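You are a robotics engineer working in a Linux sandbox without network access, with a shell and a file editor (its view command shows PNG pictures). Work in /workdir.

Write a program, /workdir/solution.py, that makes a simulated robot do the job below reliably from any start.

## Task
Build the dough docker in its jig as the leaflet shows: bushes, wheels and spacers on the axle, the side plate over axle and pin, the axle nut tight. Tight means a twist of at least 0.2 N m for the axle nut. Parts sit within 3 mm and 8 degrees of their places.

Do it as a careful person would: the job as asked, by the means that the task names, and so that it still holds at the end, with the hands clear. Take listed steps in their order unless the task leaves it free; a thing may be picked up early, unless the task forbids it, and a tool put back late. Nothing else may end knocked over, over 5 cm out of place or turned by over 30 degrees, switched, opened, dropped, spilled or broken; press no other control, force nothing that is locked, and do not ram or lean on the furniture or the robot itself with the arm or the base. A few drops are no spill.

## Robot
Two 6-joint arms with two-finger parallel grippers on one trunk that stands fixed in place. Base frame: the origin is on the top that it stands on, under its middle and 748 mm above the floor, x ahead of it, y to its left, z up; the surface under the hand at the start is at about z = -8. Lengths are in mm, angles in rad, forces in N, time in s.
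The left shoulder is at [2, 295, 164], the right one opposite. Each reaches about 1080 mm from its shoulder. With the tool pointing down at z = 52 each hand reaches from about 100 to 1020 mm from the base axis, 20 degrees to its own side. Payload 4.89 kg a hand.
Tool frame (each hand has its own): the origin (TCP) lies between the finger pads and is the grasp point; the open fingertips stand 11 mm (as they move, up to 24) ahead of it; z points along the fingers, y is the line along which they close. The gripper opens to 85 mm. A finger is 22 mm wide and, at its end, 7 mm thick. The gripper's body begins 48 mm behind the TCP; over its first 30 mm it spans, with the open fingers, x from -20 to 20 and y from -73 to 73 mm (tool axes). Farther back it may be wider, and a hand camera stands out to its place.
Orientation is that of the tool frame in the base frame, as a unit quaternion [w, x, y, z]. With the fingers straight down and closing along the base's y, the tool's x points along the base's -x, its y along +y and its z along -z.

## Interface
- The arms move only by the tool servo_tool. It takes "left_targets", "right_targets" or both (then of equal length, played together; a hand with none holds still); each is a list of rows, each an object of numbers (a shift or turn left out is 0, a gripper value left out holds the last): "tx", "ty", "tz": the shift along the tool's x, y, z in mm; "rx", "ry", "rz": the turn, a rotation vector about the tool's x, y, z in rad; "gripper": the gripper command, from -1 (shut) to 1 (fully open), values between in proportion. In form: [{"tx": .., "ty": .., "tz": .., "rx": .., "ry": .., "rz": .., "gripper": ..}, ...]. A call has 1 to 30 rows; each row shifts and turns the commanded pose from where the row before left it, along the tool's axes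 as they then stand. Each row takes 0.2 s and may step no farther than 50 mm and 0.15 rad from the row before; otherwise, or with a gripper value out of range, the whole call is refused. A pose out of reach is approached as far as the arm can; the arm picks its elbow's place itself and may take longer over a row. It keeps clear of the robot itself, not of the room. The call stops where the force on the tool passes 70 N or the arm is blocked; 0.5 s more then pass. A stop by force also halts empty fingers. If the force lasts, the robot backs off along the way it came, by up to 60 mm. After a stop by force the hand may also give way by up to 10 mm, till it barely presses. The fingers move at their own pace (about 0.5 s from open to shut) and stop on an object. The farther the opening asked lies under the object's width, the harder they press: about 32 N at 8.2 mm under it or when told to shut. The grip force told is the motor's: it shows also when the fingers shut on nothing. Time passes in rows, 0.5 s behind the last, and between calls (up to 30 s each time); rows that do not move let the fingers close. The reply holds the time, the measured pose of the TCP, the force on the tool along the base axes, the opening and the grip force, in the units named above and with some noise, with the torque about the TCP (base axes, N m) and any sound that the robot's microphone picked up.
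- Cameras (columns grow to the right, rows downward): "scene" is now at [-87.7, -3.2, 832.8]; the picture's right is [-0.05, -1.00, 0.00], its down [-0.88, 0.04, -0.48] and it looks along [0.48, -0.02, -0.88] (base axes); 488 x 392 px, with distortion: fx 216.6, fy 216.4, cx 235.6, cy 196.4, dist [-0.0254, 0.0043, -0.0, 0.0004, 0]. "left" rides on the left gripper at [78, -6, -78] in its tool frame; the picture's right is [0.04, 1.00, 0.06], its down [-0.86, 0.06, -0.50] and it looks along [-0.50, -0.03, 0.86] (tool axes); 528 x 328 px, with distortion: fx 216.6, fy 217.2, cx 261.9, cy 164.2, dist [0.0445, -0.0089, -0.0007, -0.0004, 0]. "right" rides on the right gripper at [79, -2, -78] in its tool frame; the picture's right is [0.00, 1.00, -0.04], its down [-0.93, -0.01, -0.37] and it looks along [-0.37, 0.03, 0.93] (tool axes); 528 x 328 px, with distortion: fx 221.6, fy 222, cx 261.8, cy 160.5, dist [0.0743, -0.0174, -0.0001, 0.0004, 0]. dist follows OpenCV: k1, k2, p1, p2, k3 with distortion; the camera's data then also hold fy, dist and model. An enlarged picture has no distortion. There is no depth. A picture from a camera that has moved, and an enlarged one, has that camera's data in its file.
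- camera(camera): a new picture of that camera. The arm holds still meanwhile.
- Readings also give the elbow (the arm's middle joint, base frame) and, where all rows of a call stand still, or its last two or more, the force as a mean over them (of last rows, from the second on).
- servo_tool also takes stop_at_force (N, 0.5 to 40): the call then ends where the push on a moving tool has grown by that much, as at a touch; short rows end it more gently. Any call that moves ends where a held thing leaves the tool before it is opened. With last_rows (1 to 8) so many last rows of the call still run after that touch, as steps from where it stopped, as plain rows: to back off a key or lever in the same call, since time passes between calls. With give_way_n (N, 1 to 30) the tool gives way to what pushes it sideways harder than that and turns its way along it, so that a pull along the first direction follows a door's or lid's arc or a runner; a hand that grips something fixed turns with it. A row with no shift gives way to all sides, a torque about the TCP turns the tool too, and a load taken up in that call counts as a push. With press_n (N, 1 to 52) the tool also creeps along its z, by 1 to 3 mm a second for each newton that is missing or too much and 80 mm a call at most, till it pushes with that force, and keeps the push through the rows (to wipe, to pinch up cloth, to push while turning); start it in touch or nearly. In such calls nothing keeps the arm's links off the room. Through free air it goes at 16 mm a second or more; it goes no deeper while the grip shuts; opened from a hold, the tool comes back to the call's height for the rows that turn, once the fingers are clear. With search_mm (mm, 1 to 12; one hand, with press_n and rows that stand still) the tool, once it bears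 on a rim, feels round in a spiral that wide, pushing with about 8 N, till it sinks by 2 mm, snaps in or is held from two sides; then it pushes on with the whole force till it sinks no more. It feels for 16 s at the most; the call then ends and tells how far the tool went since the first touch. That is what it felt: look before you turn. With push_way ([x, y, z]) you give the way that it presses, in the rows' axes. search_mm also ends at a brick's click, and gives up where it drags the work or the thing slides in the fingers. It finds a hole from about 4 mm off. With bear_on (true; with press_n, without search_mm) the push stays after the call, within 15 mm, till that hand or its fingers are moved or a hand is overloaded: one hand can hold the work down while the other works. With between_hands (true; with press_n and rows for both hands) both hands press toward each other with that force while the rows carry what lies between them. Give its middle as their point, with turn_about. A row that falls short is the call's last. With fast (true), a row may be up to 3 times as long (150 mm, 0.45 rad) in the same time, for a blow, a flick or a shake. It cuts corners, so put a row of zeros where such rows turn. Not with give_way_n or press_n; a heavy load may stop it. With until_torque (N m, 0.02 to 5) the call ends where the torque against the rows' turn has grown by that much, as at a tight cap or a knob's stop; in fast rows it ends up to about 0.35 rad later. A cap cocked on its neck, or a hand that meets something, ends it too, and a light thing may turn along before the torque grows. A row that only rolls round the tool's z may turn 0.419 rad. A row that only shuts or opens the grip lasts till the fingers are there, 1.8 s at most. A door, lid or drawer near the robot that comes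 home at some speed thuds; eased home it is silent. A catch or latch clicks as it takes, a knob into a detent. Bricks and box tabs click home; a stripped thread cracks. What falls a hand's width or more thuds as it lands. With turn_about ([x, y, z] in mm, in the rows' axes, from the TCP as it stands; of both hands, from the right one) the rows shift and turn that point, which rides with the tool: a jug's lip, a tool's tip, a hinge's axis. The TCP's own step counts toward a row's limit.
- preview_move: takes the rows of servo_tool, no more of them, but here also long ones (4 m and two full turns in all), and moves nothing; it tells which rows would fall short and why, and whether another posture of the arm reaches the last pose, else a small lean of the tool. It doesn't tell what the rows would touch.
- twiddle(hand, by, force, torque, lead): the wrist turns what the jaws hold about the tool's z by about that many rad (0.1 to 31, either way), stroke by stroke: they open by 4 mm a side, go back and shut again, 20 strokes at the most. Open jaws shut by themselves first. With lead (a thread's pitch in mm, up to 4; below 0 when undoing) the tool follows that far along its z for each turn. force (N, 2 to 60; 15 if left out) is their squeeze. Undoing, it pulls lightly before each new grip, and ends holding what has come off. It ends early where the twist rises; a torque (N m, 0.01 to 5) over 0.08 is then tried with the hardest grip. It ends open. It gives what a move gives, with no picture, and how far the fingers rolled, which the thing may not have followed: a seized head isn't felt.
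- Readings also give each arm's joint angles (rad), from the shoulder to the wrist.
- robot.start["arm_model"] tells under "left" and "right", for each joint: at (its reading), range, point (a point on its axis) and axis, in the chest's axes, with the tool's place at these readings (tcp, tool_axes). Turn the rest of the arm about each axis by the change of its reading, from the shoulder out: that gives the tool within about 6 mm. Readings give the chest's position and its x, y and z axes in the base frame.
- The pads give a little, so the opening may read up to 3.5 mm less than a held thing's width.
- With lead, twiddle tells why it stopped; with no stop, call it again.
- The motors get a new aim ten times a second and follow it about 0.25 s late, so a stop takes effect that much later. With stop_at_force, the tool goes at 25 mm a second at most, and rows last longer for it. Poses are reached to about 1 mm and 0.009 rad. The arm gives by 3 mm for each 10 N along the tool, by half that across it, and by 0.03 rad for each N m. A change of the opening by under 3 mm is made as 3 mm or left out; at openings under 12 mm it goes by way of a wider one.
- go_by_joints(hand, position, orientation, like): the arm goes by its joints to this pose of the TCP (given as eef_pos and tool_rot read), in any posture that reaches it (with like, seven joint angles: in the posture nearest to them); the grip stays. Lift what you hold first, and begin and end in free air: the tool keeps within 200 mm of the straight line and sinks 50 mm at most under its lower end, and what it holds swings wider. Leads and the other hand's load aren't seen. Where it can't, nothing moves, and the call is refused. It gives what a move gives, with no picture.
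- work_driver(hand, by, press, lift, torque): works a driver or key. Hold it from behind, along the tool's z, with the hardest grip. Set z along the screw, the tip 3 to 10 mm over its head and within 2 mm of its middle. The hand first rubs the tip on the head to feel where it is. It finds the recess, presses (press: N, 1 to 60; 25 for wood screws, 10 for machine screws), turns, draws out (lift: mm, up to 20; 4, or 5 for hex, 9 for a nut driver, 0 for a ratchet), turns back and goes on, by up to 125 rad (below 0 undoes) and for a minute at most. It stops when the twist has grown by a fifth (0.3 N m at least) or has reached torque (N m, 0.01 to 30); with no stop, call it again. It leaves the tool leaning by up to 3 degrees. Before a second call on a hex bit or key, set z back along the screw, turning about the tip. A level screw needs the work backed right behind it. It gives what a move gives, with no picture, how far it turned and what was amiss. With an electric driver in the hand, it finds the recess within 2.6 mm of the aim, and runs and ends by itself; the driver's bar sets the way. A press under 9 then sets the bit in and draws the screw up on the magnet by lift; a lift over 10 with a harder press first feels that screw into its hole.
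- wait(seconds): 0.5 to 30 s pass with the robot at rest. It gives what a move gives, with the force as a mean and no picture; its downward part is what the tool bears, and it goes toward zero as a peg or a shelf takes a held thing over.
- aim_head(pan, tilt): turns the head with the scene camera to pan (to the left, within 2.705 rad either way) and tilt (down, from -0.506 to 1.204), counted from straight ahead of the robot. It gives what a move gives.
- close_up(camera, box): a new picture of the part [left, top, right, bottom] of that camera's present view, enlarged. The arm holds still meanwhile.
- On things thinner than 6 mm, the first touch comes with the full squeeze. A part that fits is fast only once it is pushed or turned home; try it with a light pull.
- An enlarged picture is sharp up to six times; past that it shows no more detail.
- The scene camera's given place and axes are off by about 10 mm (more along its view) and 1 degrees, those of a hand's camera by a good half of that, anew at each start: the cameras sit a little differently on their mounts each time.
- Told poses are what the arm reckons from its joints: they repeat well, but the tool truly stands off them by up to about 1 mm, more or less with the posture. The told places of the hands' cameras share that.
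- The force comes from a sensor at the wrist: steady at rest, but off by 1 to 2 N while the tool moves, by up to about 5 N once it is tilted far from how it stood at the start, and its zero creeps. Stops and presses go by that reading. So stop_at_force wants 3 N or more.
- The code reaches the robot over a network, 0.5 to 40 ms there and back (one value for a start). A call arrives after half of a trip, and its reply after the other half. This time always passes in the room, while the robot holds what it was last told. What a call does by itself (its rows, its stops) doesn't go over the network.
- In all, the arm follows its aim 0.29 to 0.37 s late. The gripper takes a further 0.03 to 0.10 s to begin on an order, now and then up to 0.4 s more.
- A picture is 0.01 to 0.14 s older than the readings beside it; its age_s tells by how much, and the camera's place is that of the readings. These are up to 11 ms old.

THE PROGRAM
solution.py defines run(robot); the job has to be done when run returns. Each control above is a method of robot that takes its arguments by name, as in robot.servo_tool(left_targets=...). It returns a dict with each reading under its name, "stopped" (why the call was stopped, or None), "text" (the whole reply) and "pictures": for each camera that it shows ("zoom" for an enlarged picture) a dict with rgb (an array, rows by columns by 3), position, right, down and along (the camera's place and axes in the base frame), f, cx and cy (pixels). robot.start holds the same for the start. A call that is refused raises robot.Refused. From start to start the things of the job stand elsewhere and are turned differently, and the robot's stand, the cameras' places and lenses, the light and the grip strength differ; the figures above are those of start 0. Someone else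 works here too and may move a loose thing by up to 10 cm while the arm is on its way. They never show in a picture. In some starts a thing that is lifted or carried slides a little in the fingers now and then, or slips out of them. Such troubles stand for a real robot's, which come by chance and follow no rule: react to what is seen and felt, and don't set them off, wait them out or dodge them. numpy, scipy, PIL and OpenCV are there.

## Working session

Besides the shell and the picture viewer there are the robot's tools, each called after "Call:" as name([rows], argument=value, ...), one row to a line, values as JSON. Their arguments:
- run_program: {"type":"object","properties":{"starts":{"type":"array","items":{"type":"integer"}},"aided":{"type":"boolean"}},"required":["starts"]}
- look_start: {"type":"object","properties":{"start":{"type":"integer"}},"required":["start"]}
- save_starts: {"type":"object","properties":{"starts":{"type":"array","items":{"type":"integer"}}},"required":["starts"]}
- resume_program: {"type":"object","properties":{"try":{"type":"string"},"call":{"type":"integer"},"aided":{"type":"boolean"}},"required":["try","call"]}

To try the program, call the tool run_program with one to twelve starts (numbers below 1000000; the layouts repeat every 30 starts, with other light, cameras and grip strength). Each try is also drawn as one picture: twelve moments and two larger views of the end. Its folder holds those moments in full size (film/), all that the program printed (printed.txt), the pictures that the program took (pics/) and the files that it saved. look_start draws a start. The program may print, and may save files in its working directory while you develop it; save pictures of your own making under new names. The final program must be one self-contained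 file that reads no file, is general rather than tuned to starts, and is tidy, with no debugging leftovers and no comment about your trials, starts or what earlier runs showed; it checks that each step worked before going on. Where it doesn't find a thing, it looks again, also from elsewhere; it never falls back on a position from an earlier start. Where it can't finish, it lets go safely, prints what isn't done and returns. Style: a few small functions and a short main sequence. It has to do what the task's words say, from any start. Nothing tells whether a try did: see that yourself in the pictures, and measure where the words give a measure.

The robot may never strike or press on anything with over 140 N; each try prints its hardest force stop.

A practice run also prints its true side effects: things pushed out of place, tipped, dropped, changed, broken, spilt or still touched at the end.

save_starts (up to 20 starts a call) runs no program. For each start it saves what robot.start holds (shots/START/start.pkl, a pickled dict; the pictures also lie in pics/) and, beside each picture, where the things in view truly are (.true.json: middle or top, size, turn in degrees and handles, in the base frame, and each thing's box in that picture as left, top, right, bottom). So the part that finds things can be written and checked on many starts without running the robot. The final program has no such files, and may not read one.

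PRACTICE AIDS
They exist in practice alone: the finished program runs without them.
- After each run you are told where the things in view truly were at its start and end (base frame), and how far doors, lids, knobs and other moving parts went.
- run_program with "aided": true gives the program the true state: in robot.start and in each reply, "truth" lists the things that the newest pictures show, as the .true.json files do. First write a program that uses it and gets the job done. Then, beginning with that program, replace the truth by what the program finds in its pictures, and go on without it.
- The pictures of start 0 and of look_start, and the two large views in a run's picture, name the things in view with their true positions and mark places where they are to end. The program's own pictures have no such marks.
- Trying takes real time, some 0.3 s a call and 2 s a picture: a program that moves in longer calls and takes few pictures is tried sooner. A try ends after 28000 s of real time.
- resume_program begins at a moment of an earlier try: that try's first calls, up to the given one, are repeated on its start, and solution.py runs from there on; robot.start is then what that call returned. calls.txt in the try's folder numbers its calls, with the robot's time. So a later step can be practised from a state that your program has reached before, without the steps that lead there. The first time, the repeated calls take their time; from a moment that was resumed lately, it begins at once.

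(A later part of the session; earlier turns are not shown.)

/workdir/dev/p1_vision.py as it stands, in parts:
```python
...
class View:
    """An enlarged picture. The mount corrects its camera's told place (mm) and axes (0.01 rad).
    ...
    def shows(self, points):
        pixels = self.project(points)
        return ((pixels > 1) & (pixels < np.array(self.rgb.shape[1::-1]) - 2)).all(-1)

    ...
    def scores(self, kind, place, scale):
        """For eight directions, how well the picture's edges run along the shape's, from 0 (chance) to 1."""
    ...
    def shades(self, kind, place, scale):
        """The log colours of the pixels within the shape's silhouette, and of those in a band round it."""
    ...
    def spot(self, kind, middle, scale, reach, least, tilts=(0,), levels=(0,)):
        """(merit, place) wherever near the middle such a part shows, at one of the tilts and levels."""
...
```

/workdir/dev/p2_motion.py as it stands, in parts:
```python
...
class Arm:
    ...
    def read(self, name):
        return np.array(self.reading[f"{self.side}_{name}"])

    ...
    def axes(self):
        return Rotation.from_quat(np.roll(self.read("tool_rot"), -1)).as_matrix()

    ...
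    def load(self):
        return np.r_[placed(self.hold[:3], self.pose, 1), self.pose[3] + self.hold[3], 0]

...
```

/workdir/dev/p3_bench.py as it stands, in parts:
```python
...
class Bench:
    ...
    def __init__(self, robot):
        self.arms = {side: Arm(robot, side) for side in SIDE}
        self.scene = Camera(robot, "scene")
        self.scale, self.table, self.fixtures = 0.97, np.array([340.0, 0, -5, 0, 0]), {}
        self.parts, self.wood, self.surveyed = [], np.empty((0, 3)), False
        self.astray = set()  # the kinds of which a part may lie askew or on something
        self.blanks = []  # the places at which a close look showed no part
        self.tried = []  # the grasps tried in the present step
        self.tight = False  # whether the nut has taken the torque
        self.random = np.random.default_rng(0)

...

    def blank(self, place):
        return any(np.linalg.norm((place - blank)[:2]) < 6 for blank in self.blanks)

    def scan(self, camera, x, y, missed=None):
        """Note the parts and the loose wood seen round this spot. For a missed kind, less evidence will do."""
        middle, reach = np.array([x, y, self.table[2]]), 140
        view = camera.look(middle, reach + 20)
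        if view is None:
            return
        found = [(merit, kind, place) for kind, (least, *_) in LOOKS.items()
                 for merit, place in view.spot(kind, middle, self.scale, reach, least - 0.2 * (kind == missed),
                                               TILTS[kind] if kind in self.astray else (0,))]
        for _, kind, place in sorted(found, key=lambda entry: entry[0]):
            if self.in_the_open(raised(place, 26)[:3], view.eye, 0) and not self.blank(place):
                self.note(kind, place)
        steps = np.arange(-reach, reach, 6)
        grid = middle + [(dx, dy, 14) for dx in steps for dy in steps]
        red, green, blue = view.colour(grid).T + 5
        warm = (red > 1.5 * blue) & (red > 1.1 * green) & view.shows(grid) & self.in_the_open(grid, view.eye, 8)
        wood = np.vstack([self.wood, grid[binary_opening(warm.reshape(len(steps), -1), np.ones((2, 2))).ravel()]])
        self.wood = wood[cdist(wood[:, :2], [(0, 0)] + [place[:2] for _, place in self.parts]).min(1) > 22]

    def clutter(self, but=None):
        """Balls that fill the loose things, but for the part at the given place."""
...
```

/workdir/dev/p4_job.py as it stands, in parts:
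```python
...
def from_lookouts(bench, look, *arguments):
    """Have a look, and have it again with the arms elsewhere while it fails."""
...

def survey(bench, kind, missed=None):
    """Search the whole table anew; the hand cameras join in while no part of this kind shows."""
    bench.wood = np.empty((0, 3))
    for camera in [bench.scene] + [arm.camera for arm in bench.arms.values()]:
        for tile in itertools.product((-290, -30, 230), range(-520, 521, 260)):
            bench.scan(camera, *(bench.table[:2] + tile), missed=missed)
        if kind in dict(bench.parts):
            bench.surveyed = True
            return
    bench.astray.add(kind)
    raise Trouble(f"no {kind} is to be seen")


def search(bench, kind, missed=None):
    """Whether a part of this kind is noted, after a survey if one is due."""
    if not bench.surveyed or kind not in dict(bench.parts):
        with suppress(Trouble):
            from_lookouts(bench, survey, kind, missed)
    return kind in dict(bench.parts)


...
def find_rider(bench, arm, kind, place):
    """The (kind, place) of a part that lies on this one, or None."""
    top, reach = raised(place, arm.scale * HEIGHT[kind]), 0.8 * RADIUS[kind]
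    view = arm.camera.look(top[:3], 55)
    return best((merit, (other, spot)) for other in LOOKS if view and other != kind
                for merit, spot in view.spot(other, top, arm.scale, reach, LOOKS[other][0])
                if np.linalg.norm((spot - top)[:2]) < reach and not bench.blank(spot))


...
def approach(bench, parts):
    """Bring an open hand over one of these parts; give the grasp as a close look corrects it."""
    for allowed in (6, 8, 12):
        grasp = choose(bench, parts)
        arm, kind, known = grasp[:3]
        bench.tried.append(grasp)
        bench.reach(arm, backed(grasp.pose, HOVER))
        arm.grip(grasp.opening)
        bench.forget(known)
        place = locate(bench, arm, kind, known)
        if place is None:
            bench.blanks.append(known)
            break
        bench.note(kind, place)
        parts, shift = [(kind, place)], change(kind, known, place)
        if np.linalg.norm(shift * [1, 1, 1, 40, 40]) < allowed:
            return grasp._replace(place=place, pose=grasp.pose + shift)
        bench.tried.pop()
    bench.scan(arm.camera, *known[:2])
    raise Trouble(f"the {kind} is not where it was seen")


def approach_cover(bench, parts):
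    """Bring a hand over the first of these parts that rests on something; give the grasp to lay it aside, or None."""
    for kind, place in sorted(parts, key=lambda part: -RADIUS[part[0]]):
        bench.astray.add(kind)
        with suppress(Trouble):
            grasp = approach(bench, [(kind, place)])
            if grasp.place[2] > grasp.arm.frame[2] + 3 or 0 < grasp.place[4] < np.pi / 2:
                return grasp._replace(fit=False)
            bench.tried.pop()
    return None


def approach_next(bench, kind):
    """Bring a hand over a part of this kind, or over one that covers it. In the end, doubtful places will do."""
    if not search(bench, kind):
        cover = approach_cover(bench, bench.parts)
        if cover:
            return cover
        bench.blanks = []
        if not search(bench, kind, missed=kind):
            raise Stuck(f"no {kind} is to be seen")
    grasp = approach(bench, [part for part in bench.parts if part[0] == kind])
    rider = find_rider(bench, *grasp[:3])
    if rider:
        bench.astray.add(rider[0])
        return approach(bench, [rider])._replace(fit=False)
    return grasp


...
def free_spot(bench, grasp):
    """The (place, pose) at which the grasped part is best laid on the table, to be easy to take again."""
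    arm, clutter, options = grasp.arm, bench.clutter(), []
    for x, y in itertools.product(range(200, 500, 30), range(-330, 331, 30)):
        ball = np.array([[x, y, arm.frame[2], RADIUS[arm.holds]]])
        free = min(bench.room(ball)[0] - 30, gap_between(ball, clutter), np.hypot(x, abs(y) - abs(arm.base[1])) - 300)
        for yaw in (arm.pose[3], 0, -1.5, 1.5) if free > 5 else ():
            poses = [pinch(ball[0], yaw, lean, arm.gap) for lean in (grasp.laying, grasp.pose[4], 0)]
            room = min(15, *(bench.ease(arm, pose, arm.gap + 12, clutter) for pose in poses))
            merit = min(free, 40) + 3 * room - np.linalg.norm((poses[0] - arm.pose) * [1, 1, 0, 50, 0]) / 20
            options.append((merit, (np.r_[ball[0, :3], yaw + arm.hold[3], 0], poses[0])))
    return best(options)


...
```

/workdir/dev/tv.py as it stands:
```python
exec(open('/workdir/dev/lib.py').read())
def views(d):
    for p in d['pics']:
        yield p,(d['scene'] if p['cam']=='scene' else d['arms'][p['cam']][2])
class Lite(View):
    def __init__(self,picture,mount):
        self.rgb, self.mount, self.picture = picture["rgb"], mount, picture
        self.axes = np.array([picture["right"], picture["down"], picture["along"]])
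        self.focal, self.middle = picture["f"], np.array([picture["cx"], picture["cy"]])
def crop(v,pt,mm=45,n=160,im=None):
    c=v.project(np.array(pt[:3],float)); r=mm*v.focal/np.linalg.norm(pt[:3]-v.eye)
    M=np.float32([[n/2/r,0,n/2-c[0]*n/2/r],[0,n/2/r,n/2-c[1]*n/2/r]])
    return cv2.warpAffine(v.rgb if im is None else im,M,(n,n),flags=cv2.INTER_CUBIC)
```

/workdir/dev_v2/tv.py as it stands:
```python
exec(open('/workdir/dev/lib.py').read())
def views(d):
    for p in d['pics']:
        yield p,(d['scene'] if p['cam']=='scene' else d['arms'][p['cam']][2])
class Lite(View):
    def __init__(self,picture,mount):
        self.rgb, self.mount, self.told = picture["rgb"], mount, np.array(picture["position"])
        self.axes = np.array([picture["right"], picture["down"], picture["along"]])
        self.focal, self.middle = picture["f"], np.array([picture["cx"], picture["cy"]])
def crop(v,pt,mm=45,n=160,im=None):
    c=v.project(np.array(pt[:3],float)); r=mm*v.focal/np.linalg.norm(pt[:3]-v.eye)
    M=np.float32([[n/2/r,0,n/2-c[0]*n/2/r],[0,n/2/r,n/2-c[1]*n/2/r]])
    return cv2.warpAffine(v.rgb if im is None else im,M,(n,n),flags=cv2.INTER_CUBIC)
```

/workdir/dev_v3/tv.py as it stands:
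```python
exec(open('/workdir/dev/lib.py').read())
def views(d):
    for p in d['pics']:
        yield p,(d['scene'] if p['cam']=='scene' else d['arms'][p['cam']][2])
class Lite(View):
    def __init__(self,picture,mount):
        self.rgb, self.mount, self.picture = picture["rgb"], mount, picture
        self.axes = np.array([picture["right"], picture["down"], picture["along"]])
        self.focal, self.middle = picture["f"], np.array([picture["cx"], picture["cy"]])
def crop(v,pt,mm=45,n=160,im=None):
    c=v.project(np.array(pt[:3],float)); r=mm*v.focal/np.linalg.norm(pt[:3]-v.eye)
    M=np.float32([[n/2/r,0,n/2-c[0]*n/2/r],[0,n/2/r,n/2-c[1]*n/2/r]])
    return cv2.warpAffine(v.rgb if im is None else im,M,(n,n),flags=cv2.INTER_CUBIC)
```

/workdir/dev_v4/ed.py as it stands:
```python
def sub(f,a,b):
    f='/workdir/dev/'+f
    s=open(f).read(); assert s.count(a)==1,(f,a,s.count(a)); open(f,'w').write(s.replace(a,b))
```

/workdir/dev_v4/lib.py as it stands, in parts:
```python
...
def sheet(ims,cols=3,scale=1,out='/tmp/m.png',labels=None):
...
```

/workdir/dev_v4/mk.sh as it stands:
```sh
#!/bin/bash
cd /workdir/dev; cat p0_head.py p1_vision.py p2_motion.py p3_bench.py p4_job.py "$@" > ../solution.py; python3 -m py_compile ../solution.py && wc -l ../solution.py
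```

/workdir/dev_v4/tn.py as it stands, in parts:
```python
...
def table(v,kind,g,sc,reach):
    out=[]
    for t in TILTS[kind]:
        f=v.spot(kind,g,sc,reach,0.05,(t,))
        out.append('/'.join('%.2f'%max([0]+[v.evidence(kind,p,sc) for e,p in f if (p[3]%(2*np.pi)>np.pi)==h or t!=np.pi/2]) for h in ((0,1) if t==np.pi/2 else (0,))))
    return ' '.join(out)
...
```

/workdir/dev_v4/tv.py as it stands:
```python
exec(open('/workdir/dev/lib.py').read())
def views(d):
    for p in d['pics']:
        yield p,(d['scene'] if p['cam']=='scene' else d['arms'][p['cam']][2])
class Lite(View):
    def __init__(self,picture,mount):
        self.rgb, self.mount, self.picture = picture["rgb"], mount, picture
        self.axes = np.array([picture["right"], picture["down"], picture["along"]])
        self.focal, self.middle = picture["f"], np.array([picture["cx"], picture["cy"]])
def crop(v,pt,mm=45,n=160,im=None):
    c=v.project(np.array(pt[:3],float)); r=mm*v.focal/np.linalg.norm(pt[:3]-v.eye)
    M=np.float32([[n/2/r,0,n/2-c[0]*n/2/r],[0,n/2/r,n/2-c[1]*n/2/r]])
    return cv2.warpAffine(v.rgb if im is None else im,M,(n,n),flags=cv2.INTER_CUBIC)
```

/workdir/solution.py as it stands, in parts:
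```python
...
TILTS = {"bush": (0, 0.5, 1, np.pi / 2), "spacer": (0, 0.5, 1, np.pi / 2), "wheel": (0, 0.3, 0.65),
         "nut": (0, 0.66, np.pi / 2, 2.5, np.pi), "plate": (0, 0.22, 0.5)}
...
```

```bash
cd /workdir; for s in 17 99; do echo == $s; grep "SURVEY\|^< approach\|^< find_rider (\|^!\|^> build\|PILED" runs/027_start$s/log.txt | sed 's/ -[0-9]\.[0-9] 0.00 0.00\]/]/g; s/wood.*cpu/cpu/' | cut -c1-175; done
```

```text
== 17
> build (0)
SURVEY bush 10 ((bush,[308.7 -302.6]),(wheel,[15.1 167.5 -3.3 0.59 0.00]),(spacer,[164.6 -262.7]),(wheel,[183.9 -156.2 -3.3 0.43 0.00]),(nut,[254.5 -161.6]),(plate,[311.2 57.2
< approach (right,bush,[307.2 -303.8],[307.2 -303.8 22.1 -1.26 0.00],17.6,31.6,True,0.0,0.0) cpu 1.3
> build (1)
< approach (left,wheel,[302.3 148.3 -3.8 0.56 0.00],[302.3 148.3 18.2 -0.69 0.00],51.3,65.3,True,0.0,0.0) cpu 2.9
!  line_up Trouble('the wheel has slid in the fingers')
< approach (left,wheel,[260.0 181.8 -3.8 0.24 0.00],[260.0 181.8 18.2 0.24 0.00],51.3,65.3,True,0.0,0.0) cpu 3.0
> build (2)
< approach (right,spacer,[361.4 -22.5],[361.4 -22.5 22.0 -1.57 0.00],22.9,36.9,True,0.0,0.0) cpu 2.4
> build (3)
< approach (left,wheel,[215.2 90.8 -3.8 0.34 0.00],[215.2 90.8 18.2 -0.29 0.00],51.3,65.3,True,0.0,0.0) cpu 2.6
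> build (4)
< approach (right,spacer,[163.0 -263.8],[164.5 -259.3 24.2 1.26 0.30],22.9,36.9,False,0.3,0.0) cpu 1.4
< approach (left,spacer,[198.6 91.1],[198.6 91.1 21.6 0.00 0.00],23.0,37.0,True,0.0,0.0) cpu 1.4
> build (5)
< approach (right,wheel,[182.9 -157.0 -3.3 0.43 0.00],[182.9 -157.0 18.7 1.06 0.00],51.2,65.2,True,0.0,0.0) cpu 2.0
> build (6)
SURVEY spacer 4 ((wheel,[15.1 167.5 -3.3 0.59 0.00]),(nut,[254.5 -161.6]),(plate,[311.2 57.0 -3.3 1.49 0.00]),(wheel,[180.6 250.6 -3.3 0.44 0.00])) cpu 21
SURVEY spacer 5 ((spacer,[153.4 -360.6 -3.3 1.98 0.50]),(wheel,[15.2 167.5 -3.3 0.59 0.00]),(nut,[254.5 -161.5]),(plate,[311.2 57.0 -3.3 1.49 0.00]),(wheel,[180.6 250.6 -3.3 0
< approach (right,spacer,[152.1 -362.4],[158.7 -357.5 24.2 -2.51 -0.55],22.9,36.9,False,-0.6,0.0) cpu 8.8
< approach (left,spacer,[199.4 90.9],[199.4 90.9 21.6 0.00 0.00],23.0,37.0,True,0.0,0.0) cpu 4.1
> build (7)
< approach (left,wheel,[183.2 254.4 -3.8 0.43 0.00],[185.7 251.6 20.5 -0.82 0.30],51.3,65.3,False,0.3,0.0) cpu 1.7
< approach (left,wheel,[259.7 181.1 -3.8 0.45 0.00],[259.7 181.1 18.2 -0.18 0.00],51.3,65.3,True,0.0,0.0) cpu 1.8
> build (8)
SURVEY spacer 3 ((wheel,[15.1 167.5 -3.3 0.59 0.00]),(nut,[254.5 -161.6]),(plate,[311.2 57.2 -3.3 1.50 0.00])) cpu 55
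SURVEY spacer 3 ((wheel,[15.2 167.5 -3.3 0.59 0.00]),(nut,[254.6 -161.5]),(plate,[311.2 57.2 -3.3 1.49 0.00])) cpu 66
SURVEY spacer 3 ((nut,[254.4 -161.6]),(wheel,[17.0 171.7 -3.3 0.59 0.00]),(plate,[314.1 61.0 -3.3 1.49 0.00])) cpu 85
SURVEY spacer 3 ((wheel,[15.2 167.5 -3.3 0.59 0.00]),(nut,[254.5 -161.6]),(plate,[311.0 57.1 -3.3 1.49 0.00])) cpu 73
< approach (left,plate,[313.3 57.8 -3.8 1.49 0.00],[313.3 57.8 21.4 -1.65 0.00],25.4,39.4,True,0.0,0.0) cpu 10.2
< approach (left,wheel,[15.1 170.5 -3.8 0.58 0.00],[11.3 170.7 20.5 -0.04 -0.30],51.3,65.3,False,-0.3,0.0) cpu 7.0
< approach (right,nut,[254.1 -162.9],[254.1 -162.9 24.4 1.88 0.00],24.8,38.8,True,0.0,0.0) cpu 5.3
< approach_cover None cpu 22.5
SURVEY spacer 4 ((spacer,[103.2 19.2 -3.3 3.05 0.50]),(wheel,[15.2 167.5 -3.3 0.59 0.00]),(nut,[254.5 -161.6]),(plate,[311.2 57.1 -3.3 1.50 0.00])) cpu 142
< approach (left,spacer,[102.6 20.5],[102.6 20.5 21.6 -0.63 0.00],23.0,37.0,True,0.0,0.0) cpu 8.8
> build (9)
< approach (left,wheel,[15.0 170.3 -3.8 0.58 0.00],[11.2 170.5 20.5 -0.04 -0.30],51.3,65.3,False,-0.3,0.0) cpu 6.9
< approach (left,wheel,[200.5 119.8 -3.8 0.59 0.00],[200.5 119.8 18.2 -0.04 0.00],51.3,65.3,True,0.0,0.0) cpu 6.8
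> build (10)
SURVEY bush 2 ((nut,[254.5 -161.6]),(plate,[311.3 57.2 -3.3 1.50 0.00])) cpu 204
SURVEY bush 2 ((nut,[254.6 -161.5]),(plate,[311.2 57.2 -3.3 1.49 0.00])) cpu 241
SURVEY bush 3 ((bush,[306.6 -21.0 -3.3 4.30 0.50]),(nut,[254.5 -161.6]),(plate,[311.2 57.1 -3.3 1.49 0.00])) cpu 142
< approach (right,bush,[308.5 -22.9],[308.5 -22.9 22.1 -1.88 0.00],17.6,31.6,True,0.0,0.0) cpu 8.1
> build (11)
< approach (left,plate,[313.3 57.7 -3.8 1.49 0.00],[313.3 57.7 21.4 -1.65 0.00],25.4,39.4,True,0.0,0.0) cpu 8.9
> build (12)
< approach (right,nut,[254.2 -163.1],[254.2 -163.1 24.4 1.88 0.00],24.8,38.8,True,0.0,0.0) cpu 4.3
== 99
SURVEY plate 11 ((plate,[352.9 65.0 -2.6 0.41 0.00]),(bush,[166.5 -78.2]),(spacer,[426.3 -294.2]),(wheel,[214.8 -50.0 -2.6 0.38 0.00]),(wheel,[342.9 258.6 -2.6 0.16 0.00]),(wh
< approach (left,plate,[355.5 64.1 -3.3 0.40 0.00],[355.5 64.1 21.9 0.40 0.00],25.2,39.2,True,0.0,0.0) cpu 1.9
< approach (right,nut,[474.3 -198.2],[474.3 -198.2 25.0 -0.94 0.00],24.6,38.6,True,0.0,0.0) cpu 1.5
< approach (right,spacer,[425.5 -295.1],[425.5 -295.1 22.8 0.00 0.00],22.7,36.7,True,0.0,0.0) cpu 3.0
< approach (right,bush,[166.6 -78.1],[166.6 -78.1 22.8 0.63 0.00],17.4,31.4,True,0.0,0.0) cpu 1.4
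< approach (left,wheel,[347.0 258.1 -3.3 0.15 0.00],[347.0 258.1 18.8 0.15 0.00],51.0,65.0,True,0.0,0.0) cpu 3.1
< approach (left,spacer,[550.0 155.3],[550.0 155.3 22.0 0.00 0.00],22.8,36.8,True,0.0,0.0) cpu 2.3
< approach (left,spacer,[205.8 223.5],[210.5 223.5 24.2 -0.00 0.30],22.8,36.8,False,0.3,0.0) cpu 1.4
< approach (left,wheel,[207.8 81.8 -3.3 0.52 0.00],[207.8 81.8 18.8 -0.11 0.00],51.0,65.0,True,0.0,0.0) cpu 2.8
PILED
> build (0)
SURVEY bush 8 ((bush,[234.4 -369.8]),(spacer,[429.4 -295.5]),(wheel,[214.8 -50.0 -2.6 0.38 0.00]),(wheel,[204.4 228.1 -2.6 -0.02 0.00]),(spacer,[350.9 267.9]),(nut,[356.6 67.0
< approach (right,bush,[232.9 -369.3],[236.7 -366.5 24.9 -2.51 -0.30],17.4,31.4,False,-0.3,0.0) cpu 1.3
< approach (right,bush,[349.7 -329.8],[349.7 -329.8 22.8 -0.00 0.00],17.4,31.4,True,0.0,0.0) cpu 1.3
> build (1)
< approach (left,wheel,[493.3 27.7 -3.3 0.32 0.00],[493.3 27.7 18.8 -0.93 0.00],51.0,65.0,True,0.0,0.0) cpu 2.7
> build (2)
!  approach Trouble('the spacer is not where it was seen')
SURVEY spacer 5 ((spacer,[350.9 267.9]),(wheel,[214.8 -50.0 -2.6 0.38 0.00]),(wheel,[204.4 228.1 -2.6 -0.02 0.00]),(nut,[356.5 67.0]),(wheel,[440.8 -152.9 -2.6 0.43 0.00])) cp
< approach (left,spacer,[346.9 263.7 11.6 0.00 0.00],[346.9 263.7 37.0 0.00 0.00],22.8,36.8,True,0.0,0.0) cpu 9.7
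> build (3)
< approach (right,wheel,[441.3 -153.7 -2.6 0.43 0.00],[441.3 -153.7 19.6 1.06 0.00],50.7,64.7,True,0.0,0.0) cpu 2.2
!  take Trouble('the fingers missed the wheel')
SURVEY wheel 5 ((wheel,[400.7 -238.1 -2.6 0.38 0.00]),(wheel,[214.8 -50.0 -2.6 0.38 0.00]),(wheel,[342.9 258.6 -2.6 0.16 0.00]),(wheel,[204.4 228.1 -2.6 -0.02 0.00]),(nut,[356
< approach (left,wheel,[346.8 258.3 -3.3 0.15 0.00],[346.8 258.3 18.8 0.15 0.00],51.0,65.0,True,0.0,0.0) cpu 6.9
> build (4)
SURVEY spacer 5 ((spacer,[520.4 -91.5]),(wheel,[400.7 -238.1 -2.6 0.38 0.00]),(wheel,[214.8 -50.0 -2.6 0.38 0.00]),(wheel,[204.4 228.1 -2.6 -0.02 0.00]),(nut,[356.6 67.0])) cp
< approach (right,spacer,[518.4 -90.0],[518.4 -90.0 22.8 -0.94 0.00],22.7,36.7,True,0.0,0.0) cpu 4.2
> build (5)
< approach (right,wheel,[400.1 -238.5 -2.6 0.38 0.00],[400.1 -238.5 19.6 -0.88 0.00],50.7,64.7,True,0.0,0.0) cpu 7.2
> build (6)
SURVEY spacer 3 ((wheel,[214.8 -50.0 -2.6 0.38 0.00]),(wheel,[204.4 228.1 -2.6 -0.02 0.00]),(nut,[356.6 67.0])) cpu 114
SURVEY spacer 3 ((wheel,[214.8 -50.0 -2.6 0.38 0.00]),(wheel,[204.5 228.1 -2.6 -0.02 0.00]),(nut,[353.2 68.1])) cpu 147
SURVEY spacer 3 ((wheel,[214.8 -50.0 -2.6 0.38 0.00]),(wheel,[200.1 221.8 -2.6 -0.02 0.00]),(nut,[357.1 62.8])) cpu 154
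SURVEY spacer 3 ((wheel,[214.8 -50.0 -2.6 0.38 0.00]),(wheel,[204.4 228.0 -2.6 -0.02 0.00]),(nut,[356.5 67.0])) cpu 132
< approach (right,wheel,[214.6 -49.7 -2.6 0.39 0.00],[210.9 -48.8 21.9 -0.24 -0.30],50.7,64.7,False,-0.3,0.0) cpu 7.1
< approach (left,wheel,[204.2 225.6 6.7 -0.02 0.00],[207.9 225.5 31.1 -0.02 0.30],51.0,65.0,False,0.3,0.0) cpu 13.8
< approach_cover (left,wheel,[204.2 225.6 6.7 -0.02 0.00],[207.9 225.5 31.1 -0.02 0.30],51.0,65.0,False,0.3,0.0) cpu 20.9
SURVEY spacer 4 ((spacer,[203.1 223.0]),(wheel,[214.8 -50.0 -2.6 0.38 0.00]),(wheel,[257.0 179.7 -2.6 0.01 0.00]),(nut,[356.5 67.0])) cpu 76
< approach (left,spacer,[206.4 223.6],[210.2 226.3 24.2 -2.51 -0.30],22.8,36.8,False,-0.3,0.0) cpu 4.9
< approach (left,spacer,[321.3 241.2],[321.3 241.2 22.0 0.01 0.00],22.8,36.8,True,0.0,0.0) cpu 3.9
> build (7)
< approach (left,wheel,[260.1 179.4],[260.1 179.4 18.8 0.00 0.00],51.0,65.0,True,0.0,0.0) cpu 6.1
> build (8)
SURVEY spacer 2 ((wheel,[214.8 -50.0 -2.6 0.38 0.00]),(nut,[356.5 67.0])) cpu 98
SURVEY spacer 2 ((wheel,[214.8 -50.0 -2.6 0.38 0.00]),(nut,[353.6 68.0])) cpu 120
SURVEY spacer 2 ((nut,[357.2 62.4]),(wheel,[212.4 -50.3 -2.6 0.39 0.00])) cpu 128
SURVEY spacer 2 ((wheel,[214.8 -50.0 -2.6 0.38 0.00]),(nut,[356.6 66.9])) cpu 116
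< approach (right,wheel,[214.7 -49.6 -2.6 0.38 0.00],[211.0 -48.7 21.9 -0.25 -0.30],50.7,64.7,False,-0.3,0.0) cpu 6.1
< approach (left,nut,[355.9 65.7 1.4 0.00 0.00],[355.9 65.7 29.0 0.00 0.00],24.7,38.7,True,0.0,0.0) cpu 5.8
< approach_cover (left,nut,[355.9 65.7 1.4 0.00 0.00],[355.9 65.7 29.0 0.00 0.00],24.7,38.7,False,0.0,0.0) cpu 11.9
SURVEY spacer 3 ((wheel,[214.8 -50.0 -2.6 0.38 0.00]),(plate,[352.9 65.0 -2.6 0.41 0.00]),(nut,[348.4 90.5])) cpu 132
SURVEY spacer 3 ((wheel,[214.8 -50.0 -2.6 0.38 0.00]),(plate,[352.4 64.7 -2.6 0.41 0.00]),(nut,[347.6 89.7])) cpu 168
SURVEY spacer 3 ((plate,[352.9 65.0 -2.6 0.41 0.00]),(nut,[348.4 90.3]),(wheel,[212.3 -50.3 -2.6 0.38 0.00])) cpu 191
SURVEY spacer 3 ((wheel,[214.8 -50.0 -2.6 0.38 0.00]),(plate,[352.9 64.9 -2.6 0.41 0.00]),(nut,[352.3 90.1])) cpu 169
< approach (right,plate,[354.2 65.0 -2.6 0.41 0.00],[354.2 65.0 13.5 -1.16 0.00],74.6,81.6,False,0,0.0) cpu 9.9
< approach (right,wheel,[214.2 -49.6 -2.6 0.38 0.00],[210.5 -48.6 21.9 -0.24 -0.30],50.7,64.7,False,-0.3,0.0) cpu 6.9
< approach (right,nut,[349.6 90.2],[345.8 101.9 22.9 1.88 1.02],24.6,38.6,False,1.0,0.0) cpu 7.3
< approach_cover None cpu 24.1
SURVEY spacer 4 ((spacer,[429.4 -295.4]),(wheel,[214.8 -50.0 -2.6 0.38 0.00]),(plate,[352.9 65.0 -2.6 0.41 0.00]),(nut,[348.4 90.5])) cpu 133
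!  approach Trouble('the spacer is not where it was seen')
SURVEY spacer 3 ((wheel,[214.8 -50.0 -2.6 0.38 0.00]),(plate,[352.9 65.0 -2.6 0.41 0.00]),(nut,[348.3 90.5])) cpu 180
SURVEY spacer 3 ((wheel,[214.8 -50.0 -2.6 0.38 0.00]),(plate,[352.8 64.3 -2.6 0.41 0.00]),(nut,[347.9 89.3])) cpu 221
SURVEY spacer 3 ((wheel,[214.8 -50.0 -2.6 0.38 0.00]),(plate,[352.9 65.0 -2.6 0.41 0.00]),(nut,[348.4 90.4])) cpu 227
SURVEY spacer 3 ((wheel,[214.8 -50.0 -2.6 0.38 0.00]),(plate,[352.9 64.9 -2.6 0.41 0.00]),(nut,[352.3 89.6])) cpu 201
< approach (right,plate,[354.3 65.1 -2.6 0.41 0.00],[353.6 67.0 16.1 -1.16 -0.30],74.6,85,False,-0.3,0.0) cpu 8.3
< approach (right,wheel,[214.6 -49.6 -2.6 0.38 0.00],[210.9 -48.7 21.9 -0.24 -0.30],50.7,64.7,False,-0.3,0.0) cpu 5.7
< approach (right,nut,[349.4 90.2],[345.6 101.9 22.9 1.88 1.02],24.6,38.6,False,1.0,0.0) cpu 6.1
< approach_cover None cpu 20.2
SURVEY spacer 4 ((spacer,[429.2 -295.1]),(wheel,[214.8 -50.0 -2.6 0.38 0.00]),(plate,[352.9 65.0 -2.6 0.41 0.00]),(nut,[348.3 90.4])) cpu 128
!  approach Trouble('the spacer is not where it was seen')
SURVEY spacer 4 ((bush,[422.2 -296.1]),(wheel,[214.8 -50.0 -2.6 0.38 0.00]),(plate,[352.9 65.0 -2.6 0.41 0.00]),(nut,[348.3 90.4])) cpu 175
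SURVEY spacer 4 ((bush,[422.2 -296.1]),(wheel,[214.8 -50.0 -2.6 0.38 0.00]),(plate,[352.6 64.4 -2.6 0.40 0.00]),(nut,[347.7 89.4])) cpu 216
SURVEY spacer 4 ((bush,[432.2 -296.1]),(wheel,[214.8 -50.0 -2.6 0.38 0.00]),(plate,[352.9 64.9 -2.6 0.41 0.00]),(nut,[348.4 90.4])) cpu 226
SURVEY spacer 4 ((bush,[432.2 -296.1]),(wheel,[214.8 -50.0 -2.6 0.38 0.00]),(plate,[352.9 65.0 -2.6 0.41 0.00]),(nut,[352.1 89.6])) cpu 203
< approach (right,plate,[354.2 65.0 -2.6 0.41 0.00],[354.2 65.0 13.5 -1.16 0.00],74.6,85,False,0,0.0) cpu 8.7
< approach (right,wheel,[214.5 -49.6 -2.6 0.38 0.00],[210.8 -48.6 21.9 -0.25 -0.30],50.7,64.7,False,-0.3,0.0) cpu 6.1
< approach (right,nut,[349.8 90.3],[346.0 102.0 22.9 1.88 1.02],24.6,38.6,False,1.0,0.0) cpu 6.9
< approach (left,bush,[426.7 -294.9 6.9 0.00 0.00],[426.7 -294.9 32.2 -3.77 0.00],17.5,31.5,True,0.0,0.0) cpu 8.9
< approach_cover (left,bush,[426.7 -294.9 6.9 0.00 0.00],[426.7 -294.9 32.2 -3.77 0.00],17.5,31.5,False,0.0,0.0) cpu 30.5
SURVEY spacer 4 ((bush,[349.3 -328.0]),(wheel,[214.8 -50.0 -2.6 0.38 0.00]),(plate,[352.9 64.9 -2.6 0.41 0.00]),(nut,[348.4 90.3])) cpu 197
SURVEY spacer 4 ((wheel,[214.8 -50.0 -2.6 0.38 0.00]),(bush,[349.9 -326.3]),(plate,[352.7 64.7 -2.6 0.40 0.00]),(nut,[347.8 89.6])) cpu 257
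SURVEY spacer 5 ((wheel,[214.8 -50.0 -2.6 0.38 0.00]),(plate,[352.9 64.9 -2.6 0.41 0.00]),(nut,[348.3 90.5]),(bush,[672.6 -523.3 -2.6 0.07 1.00]),(bush,[348.0 -329.0])) cpu 26
SURVEY spacer 7 ((spacer,[424.1 -296.0 -2.6 0.15 0.50]),(bush,[672.6 -523.3 -2.6 0.07 1.00]),(bush,[-28.5 310.5 -2.6 6.10 1.57]),(wheel,[214.7 -50.0 -2.6 0.38 0.00]),(plate,[3
< approach (right,spacer,[425.6 -295.2],[425.6 -295.2 22.8 0.31 0.00],22.7,36.7,True,0.0,0.0) cpu 7.7
> build (9)
< approach (right,wheel,[214.6 -49.7 -2.6 0.38 0.00],[211.0 -51.1 21.9 0.38 -0.30],50.7,64.7,False,-0.3,0.0) cpu 6.3
< approach (left,wheel,[201.1 89.5 -3.3 0.24 0.00],[201.1 89.5 18.8 0.24 0.00],51.0,65.0,True,0.0,0.0) cpu 5.5
> build (10)
< approach (right,bush,[348.5 -328.3],[348.5 -328.3 22.8 -0.31 0.00],17.4,31.4,True,0.0,0.0) cpu 4.0
> build (11)
< approach (left,plate,[355.5 64.2 -3.3 0.40 0.00],[355.5 64.2 12.7 -1.17 0.00],75.1,85,False,0,0.0) cpu 9.0
< find_rider (nut,[351.5 90.7 1.5 0.00 0.00]) cpu 0.2
< approach (left,nut,[351.2 89.8],[349.8 94.3 26.5 -1.26 -0.30],24.7,38.7,False,-0.3,0.0) cpu 5.4
< approach (right,plate,[354.3 64.9 -2.6 0.41 0.00],[354.3 64.9 22.6 0.41 0.00],25.1,39.1,True,0.0,0.0) cpu 8.3
> build (12)
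< approach (left,nut,[350.2 150.4],[350.2 150.4 24.3 -0.00 0.00],24.7,38.7,True,0.0,0.0) cpu 4.9
```

```bash
cd /workdir/dev; cat > /tmp/a.py <<'EOF'
exec(open('/workdir/dev/tv.py').read())
ims=[];L=[]
for run,kind,pt,c0,c1 in (('027_start17','bush',[308.5,-22.9,-3.3],70,2000),('027_start17','spacer',[102.6,20.5,-3.3],70,600),('027_start99','spacer',[518.4,-90,-2.6],70,380),('027_start99','spacer',[425.6,-295.2,-2.6],1400,1560)):
  d=pickle.load(open(f'/workdir/runs/{run}/dbg.pkl','rb')); pt=np.array(pt); sc=d['fix']['jig'][1]
  seen=set();n=0
  for p,m in views(d):
    v=Lite(p,m); key=tuple((v.eye/40).round())+((p['call']//60,) if p['cam']=='scene' else ())
    if c0<p['call']<c1 and v.shows(pt+[[20,20,0],[-20,-20,0]]).all() and (pt-v.eye)@v.axes[2]>0 and key not in seen and n<8:
        seen.add(key); n+=1; V=View(p,m); f=V.spot(kind,pt,sc,8,-5); e,pl=max(f,key=lambda x:x[0])
        ins,ar=V.shades(kind,pl,sc); r,g,b=np.median(ins,0); S=V.scores(kind,pl,sc)
        print(run[-2:],kind,p['call'],p['cam'],'ev %.2f'%e,'edges %.2f %.2f'%(S.min(),S.mean()),np.array([r-g,g-b,g-np.median(ar[:,1])]),'px/mm %.1f'%(v.focal/np.linalg.norm(pt-v.eye)))
        ims.append(crop(v,pt,40,180)); L.append('%d %s %.2f'%(p['call'],p['cam'],e))
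  while n<8: n+=1; ims.append(ims[0]*0); L.append('')
sheet(ims,8,1,labels=L)
EOF
python3 /tmp/a.py
```

```text
17 bush 73 scene ev 0.73 edges 0.62 0.75 [-0.04  0.02 -0.85] px/mm 1.2
17 bush 95 right ev 0.29 edges 0.12 0.29 [-0.13 -0.06 -0.71] px/mm 1.7
17 bush 156 right ev 0.88 edges 0.86 0.91 [-0.05  0.   -0.57] px/mm 3.5
17 bush 192 left ev -0.53 edges -0.03 0.15 [-0.06 -0.02 -0.21] px/mm 1.4
17 bush 283 scene ev 0.72 edges 0.60 0.74 [-0.04  0.02 -0.86] px/mm 1.2
17 bush 309 scene ev 0.73 edges 0.61 0.74 [-0.04  0.02 -0.86] px/mm 1.2
17 bush 427 scene ev 0.74 edges 0.63 0.75 [-0.04  0.02 -0.84] px/mm 1.2
17 bush 481 scene ev 0.74 edges 0.64 0.75 [-0.04  0.02 -0.86] px/mm 1.2
17 spacer 73 scene ev 0.47 edges 0.42 0.50 [ 0.37 -0.08 -0.43] px/mm 1.3
17 spacer 278 scene ev 0.45 edges 0.38 0.49 [ 0.36 -0.07 -0.5 ] px/mm 1.0
17 spacer 304 scene ev 0.50 edges 0.41 0.47 [ 0.4   0.06 -0.61] px/mm 1.0
17 spacer 422 scene ev 0.25 edges 0.36 0.46 [ 0.29 -0.05 -0.46] px/mm 1.0
17 spacer 481 scene ev 0.52 edges 0.43 0.52 [ 0.41  0.05 -0.54] px/mm 1.3
17 spacer 489 left ev -0.63 edges 0.03 0.14 [ 0.1  -0.03 -0.06] px/mm 0.9
17 spacer 499 right ev -0.88 edges 0.02 0.12 [0.   0.17 0.  ] px/mm 0.8
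17 spacer 563 scene ev 0.40 edges 0.37 0.48 [ 0.35 -0.07 -0.49] px/mm 1.0
99 spacer 78 scene ev 0.09 edges 0.06 0.19 [ 0.37  0.48 -0.74] px/mm 1.4
99 spacer 183 scene ev 0.01 edges 0.01 0.15 [ 0.35  0.47 -0.73] px/mm 1.4
99 spacer 218 right ev -1.15 edges 0.00 0.12 [-0.11  0.    0.23] px/mm 1.3
99 spacer 243 left ev -0.74 edges 0.13 0.22 [0.01 0.14 0.33] px/mm 1.2
99 spacer 258 right ev 1.18 edges 0.85 0.88 [ 0.71  0.06 -0.91] px/mm 0.7
99 spacer 273 scene ev -0.00 edges -0.03 0.17 [ 0.35  0.47 -0.73] px/mm 1.4
99 spacer 338 scene ev 0.04 edges -0.04 0.14 [ 0.38  0.44 -0.69] px/mm 1.4
99 spacer 1411 scene ev 1.20 edges 0.88 0.93 [ 0.81  0.   -0.66] px/mm 1.1
99 spacer 1426 right ev 1.23 edges 0.95 0.95 [ 0.62 -0.05 -0.33] px/mm 0.9
99 spacer 1444 scene ev 1.17 edges 0.87 0.93 [ 0.87  0.03 -0.78] px/mm 1.1
99 spacer 1459 right ev 1.18 edges 0.92 0.95 [ 0.74  0.   -0.59] px/mm 1.0
99 spacer 1468 left ev 1.17 edges 0.94 0.95 [ 0.9  -0.03 -0.63] px/mm 3.7
99 spacer 1471 left ev 1.15 edges 0.95 0.96 [ 0.88 -0.01 -0.63] px/mm 3.4
```

View /tmp/m.png

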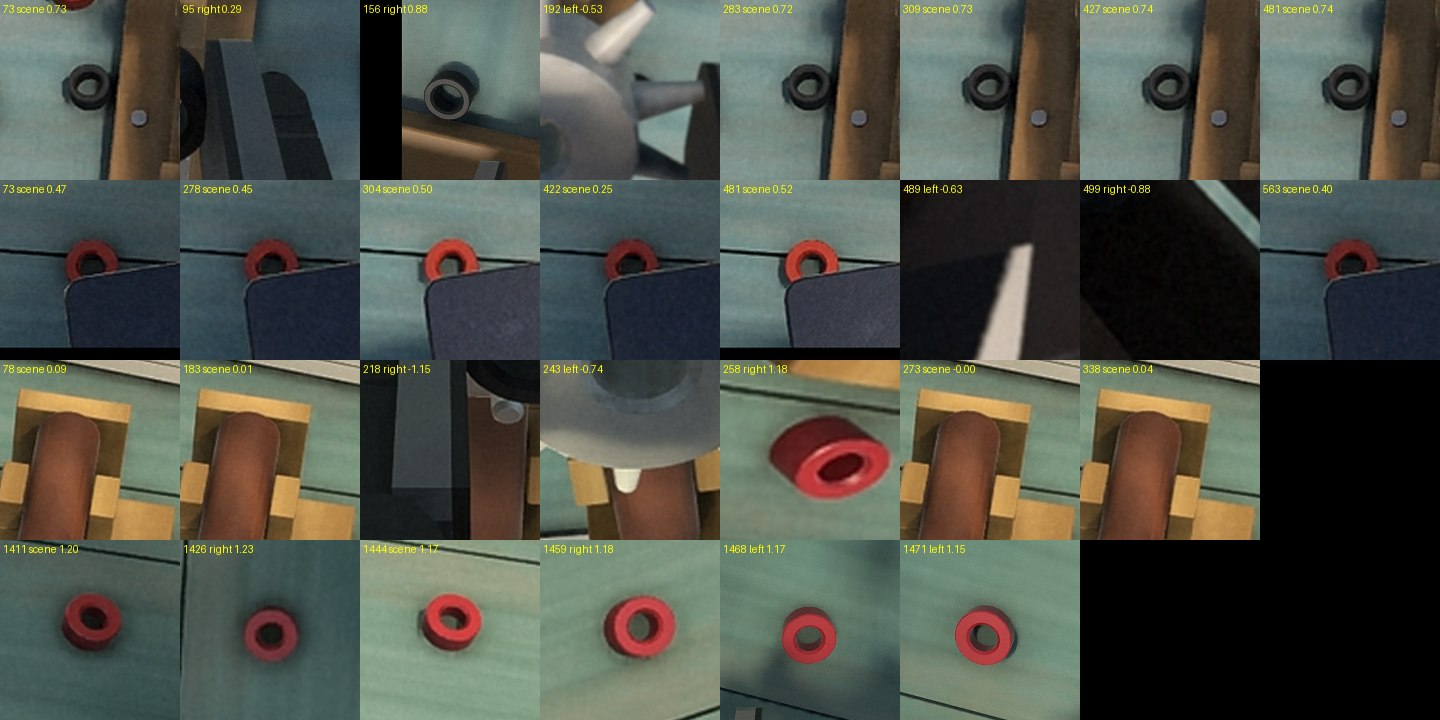

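```bash
cd /workdir/dev && grep -n "blank\|missed\|scan(" p3_bench.py p4_job.py && python3 - <<'EOF'
exec(open('ed.py').read())
sub('p3_bench.py','''    def blank(self, place):
        return any(np.linalg.norm((place - blank)[:2]) < 6 for blank in self.blanks)
''','''    def blank(self, kind, place):
        return any(name == kind and np.linalg.norm((place - blank)[:2]) < 6 for name, blank in self.blanks)
''')
sub('p3_bench.py','# the places at which a close look showed no part','# the (kind, place) pairs that a close look did not bear out')
sub('p3_bench.py','not self.blank(place)','not self.blank(kind, place)')
sub('p3_bench.py','''    def scan(self, camera, x, y, missed=None):
        """Note the parts and the loose wood seen round this spot. For a missed kind, less evidence will do."""''','''    def scan(self, camera, x, y, wanted, lenience=0):
        """Note the parts and the loose wood seen round this spot; the lenience is for the wanted kind."""''')
sub('p3_bench.py','''least - 0.2 * (kind == missed),
                                               TILTS[kind] if kind in self.astray else (0,))]''','''least - lenience * (kind == wanted),
                                               TILTS[kind] if kind in self.astray & {wanted} else (0,))]''')
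sub('p4_job.py','def survey(bench, kind, missed=None):','def survey(bench, kind, lenience):')
sub('p4_job.py','bench.scan(camera, *(bench.table[:2] + tile), missed=missed)','bench.scan(camera, *(bench.table[:2] + tile), kind, lenience)')
sub('p4_job.py','def search(bench, kind, missed=None):','def search(bench, kind, lenience=0):')
sub('p4_job.py','from_lookouts(bench, survey, kind, missed)','from_lookouts(bench, survey, kind, lenience)')
sub('p4_job.py','not bench.blank(spot)','not bench.blank(other, spot)')
sub('p4_job.py','bench.blanks.append(known)','bench.blanks.append((kind, known))')
sub('p4_job.py','bench.scan(arm.camera, *known[:2])','bench.scan(arm.camera, *known[:2], kind)')
sub('p4_job.py','''        cover = approach_cover(bench, bench.parts)
        if cover:
            return cover
        bench.blanks = []
        if not search(bench, kind, missed=kind):''','''        cover, bench.blanks = approach_cover(bench), []
        if cover:
            return cover
        if not search(bench, kind, lenience=0.25):''')
sub('p4_job.py','''def approach_cover(bench, parts):
    """Bring a hand over the first of these parts that rests on something; give the grasp to lay it aside, or None."""
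    for kind, place in sorted(parts, key''','''def approach_cover(bench):
    """Bring a hand over the largest part that rests on something; give the grasp to lay it aside, or None."""
    for kind, place in sorted(bench.parts, key''')
sub('p4_job.py','''    arm, clutter, options = grasp.arm, bench.clutter(), []''','''    arm, clutter, options = grasp.arm, np.vstack([bench.clutter(), [*grasp.place[:3], 30]]), []''')
EOF
./mk.sh; awk 'length>120{print FILENAME": "FNR": "length}' ../solution.py; ./mk.sh p9_debug.py; grep -n "find_rider (\|^!" ../runs/027_start33/log.txt | grep -v "> find" | cut -c1-150
```

```text
p3_bench.py:23:        self.blanks = []  # the places at which a close look showed no part
p3_bench.py:62:    def blank(self, place):
p3_bench.py:63:        return any(np.linalg.norm((place - blank)[:2]) < 6 for blank in self.blanks)
p3_bench.py:65:    def scan(self, camera, x, y, missed=None):
p3_bench.py:66:        """Note the parts and the loose wood seen round this spot. For a missed kind, less evidence will do."""
p3_bench.py:72:                 for merit, place in view.spot(kind, middle, self.scale, reach, least - 0.2 * (kind == missed),
p3_bench.py:75:            if self.in_the_open(raised(place, 26)[:3], view.eye, 0) and not self.blank(place):
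p4_job.py:97:def survey(bench, kind, missed=None):
p4_job.py:102:            bench.scan(camera, *(bench.table[:2] + tile), missed=missed)
p4_job.py:110:def search(bench, kind, missed=None):
p4_job.py:114:            from_lookouts(bench, survey, kind, missed)
p4_job.py:167:                if np.linalg.norm((spot - top)[:2]) < reach and not bench.blank(spot))
p4_job.py:230:            bench.blanks.append(known)
p4_job.py:237:    bench.scan(arm.camera, *known[:2])
p4_job.py:259:        bench.blanks = []
p4_job.py:260:        if not search(bench, kind, missed=kind):
p4_job.py:283:        raise Trouble(f"the fingers missed the {kind}")
1195 ../solution.py
1260 ../solution.py
55:!  take Trouble('the fingers missed the nut')
259:!  approach Trouble('the wheel is not where it was seen')
273:< find_rider (bush,[224.2 126.1 9.3 0.00 0.00]) cpu 0.3
```

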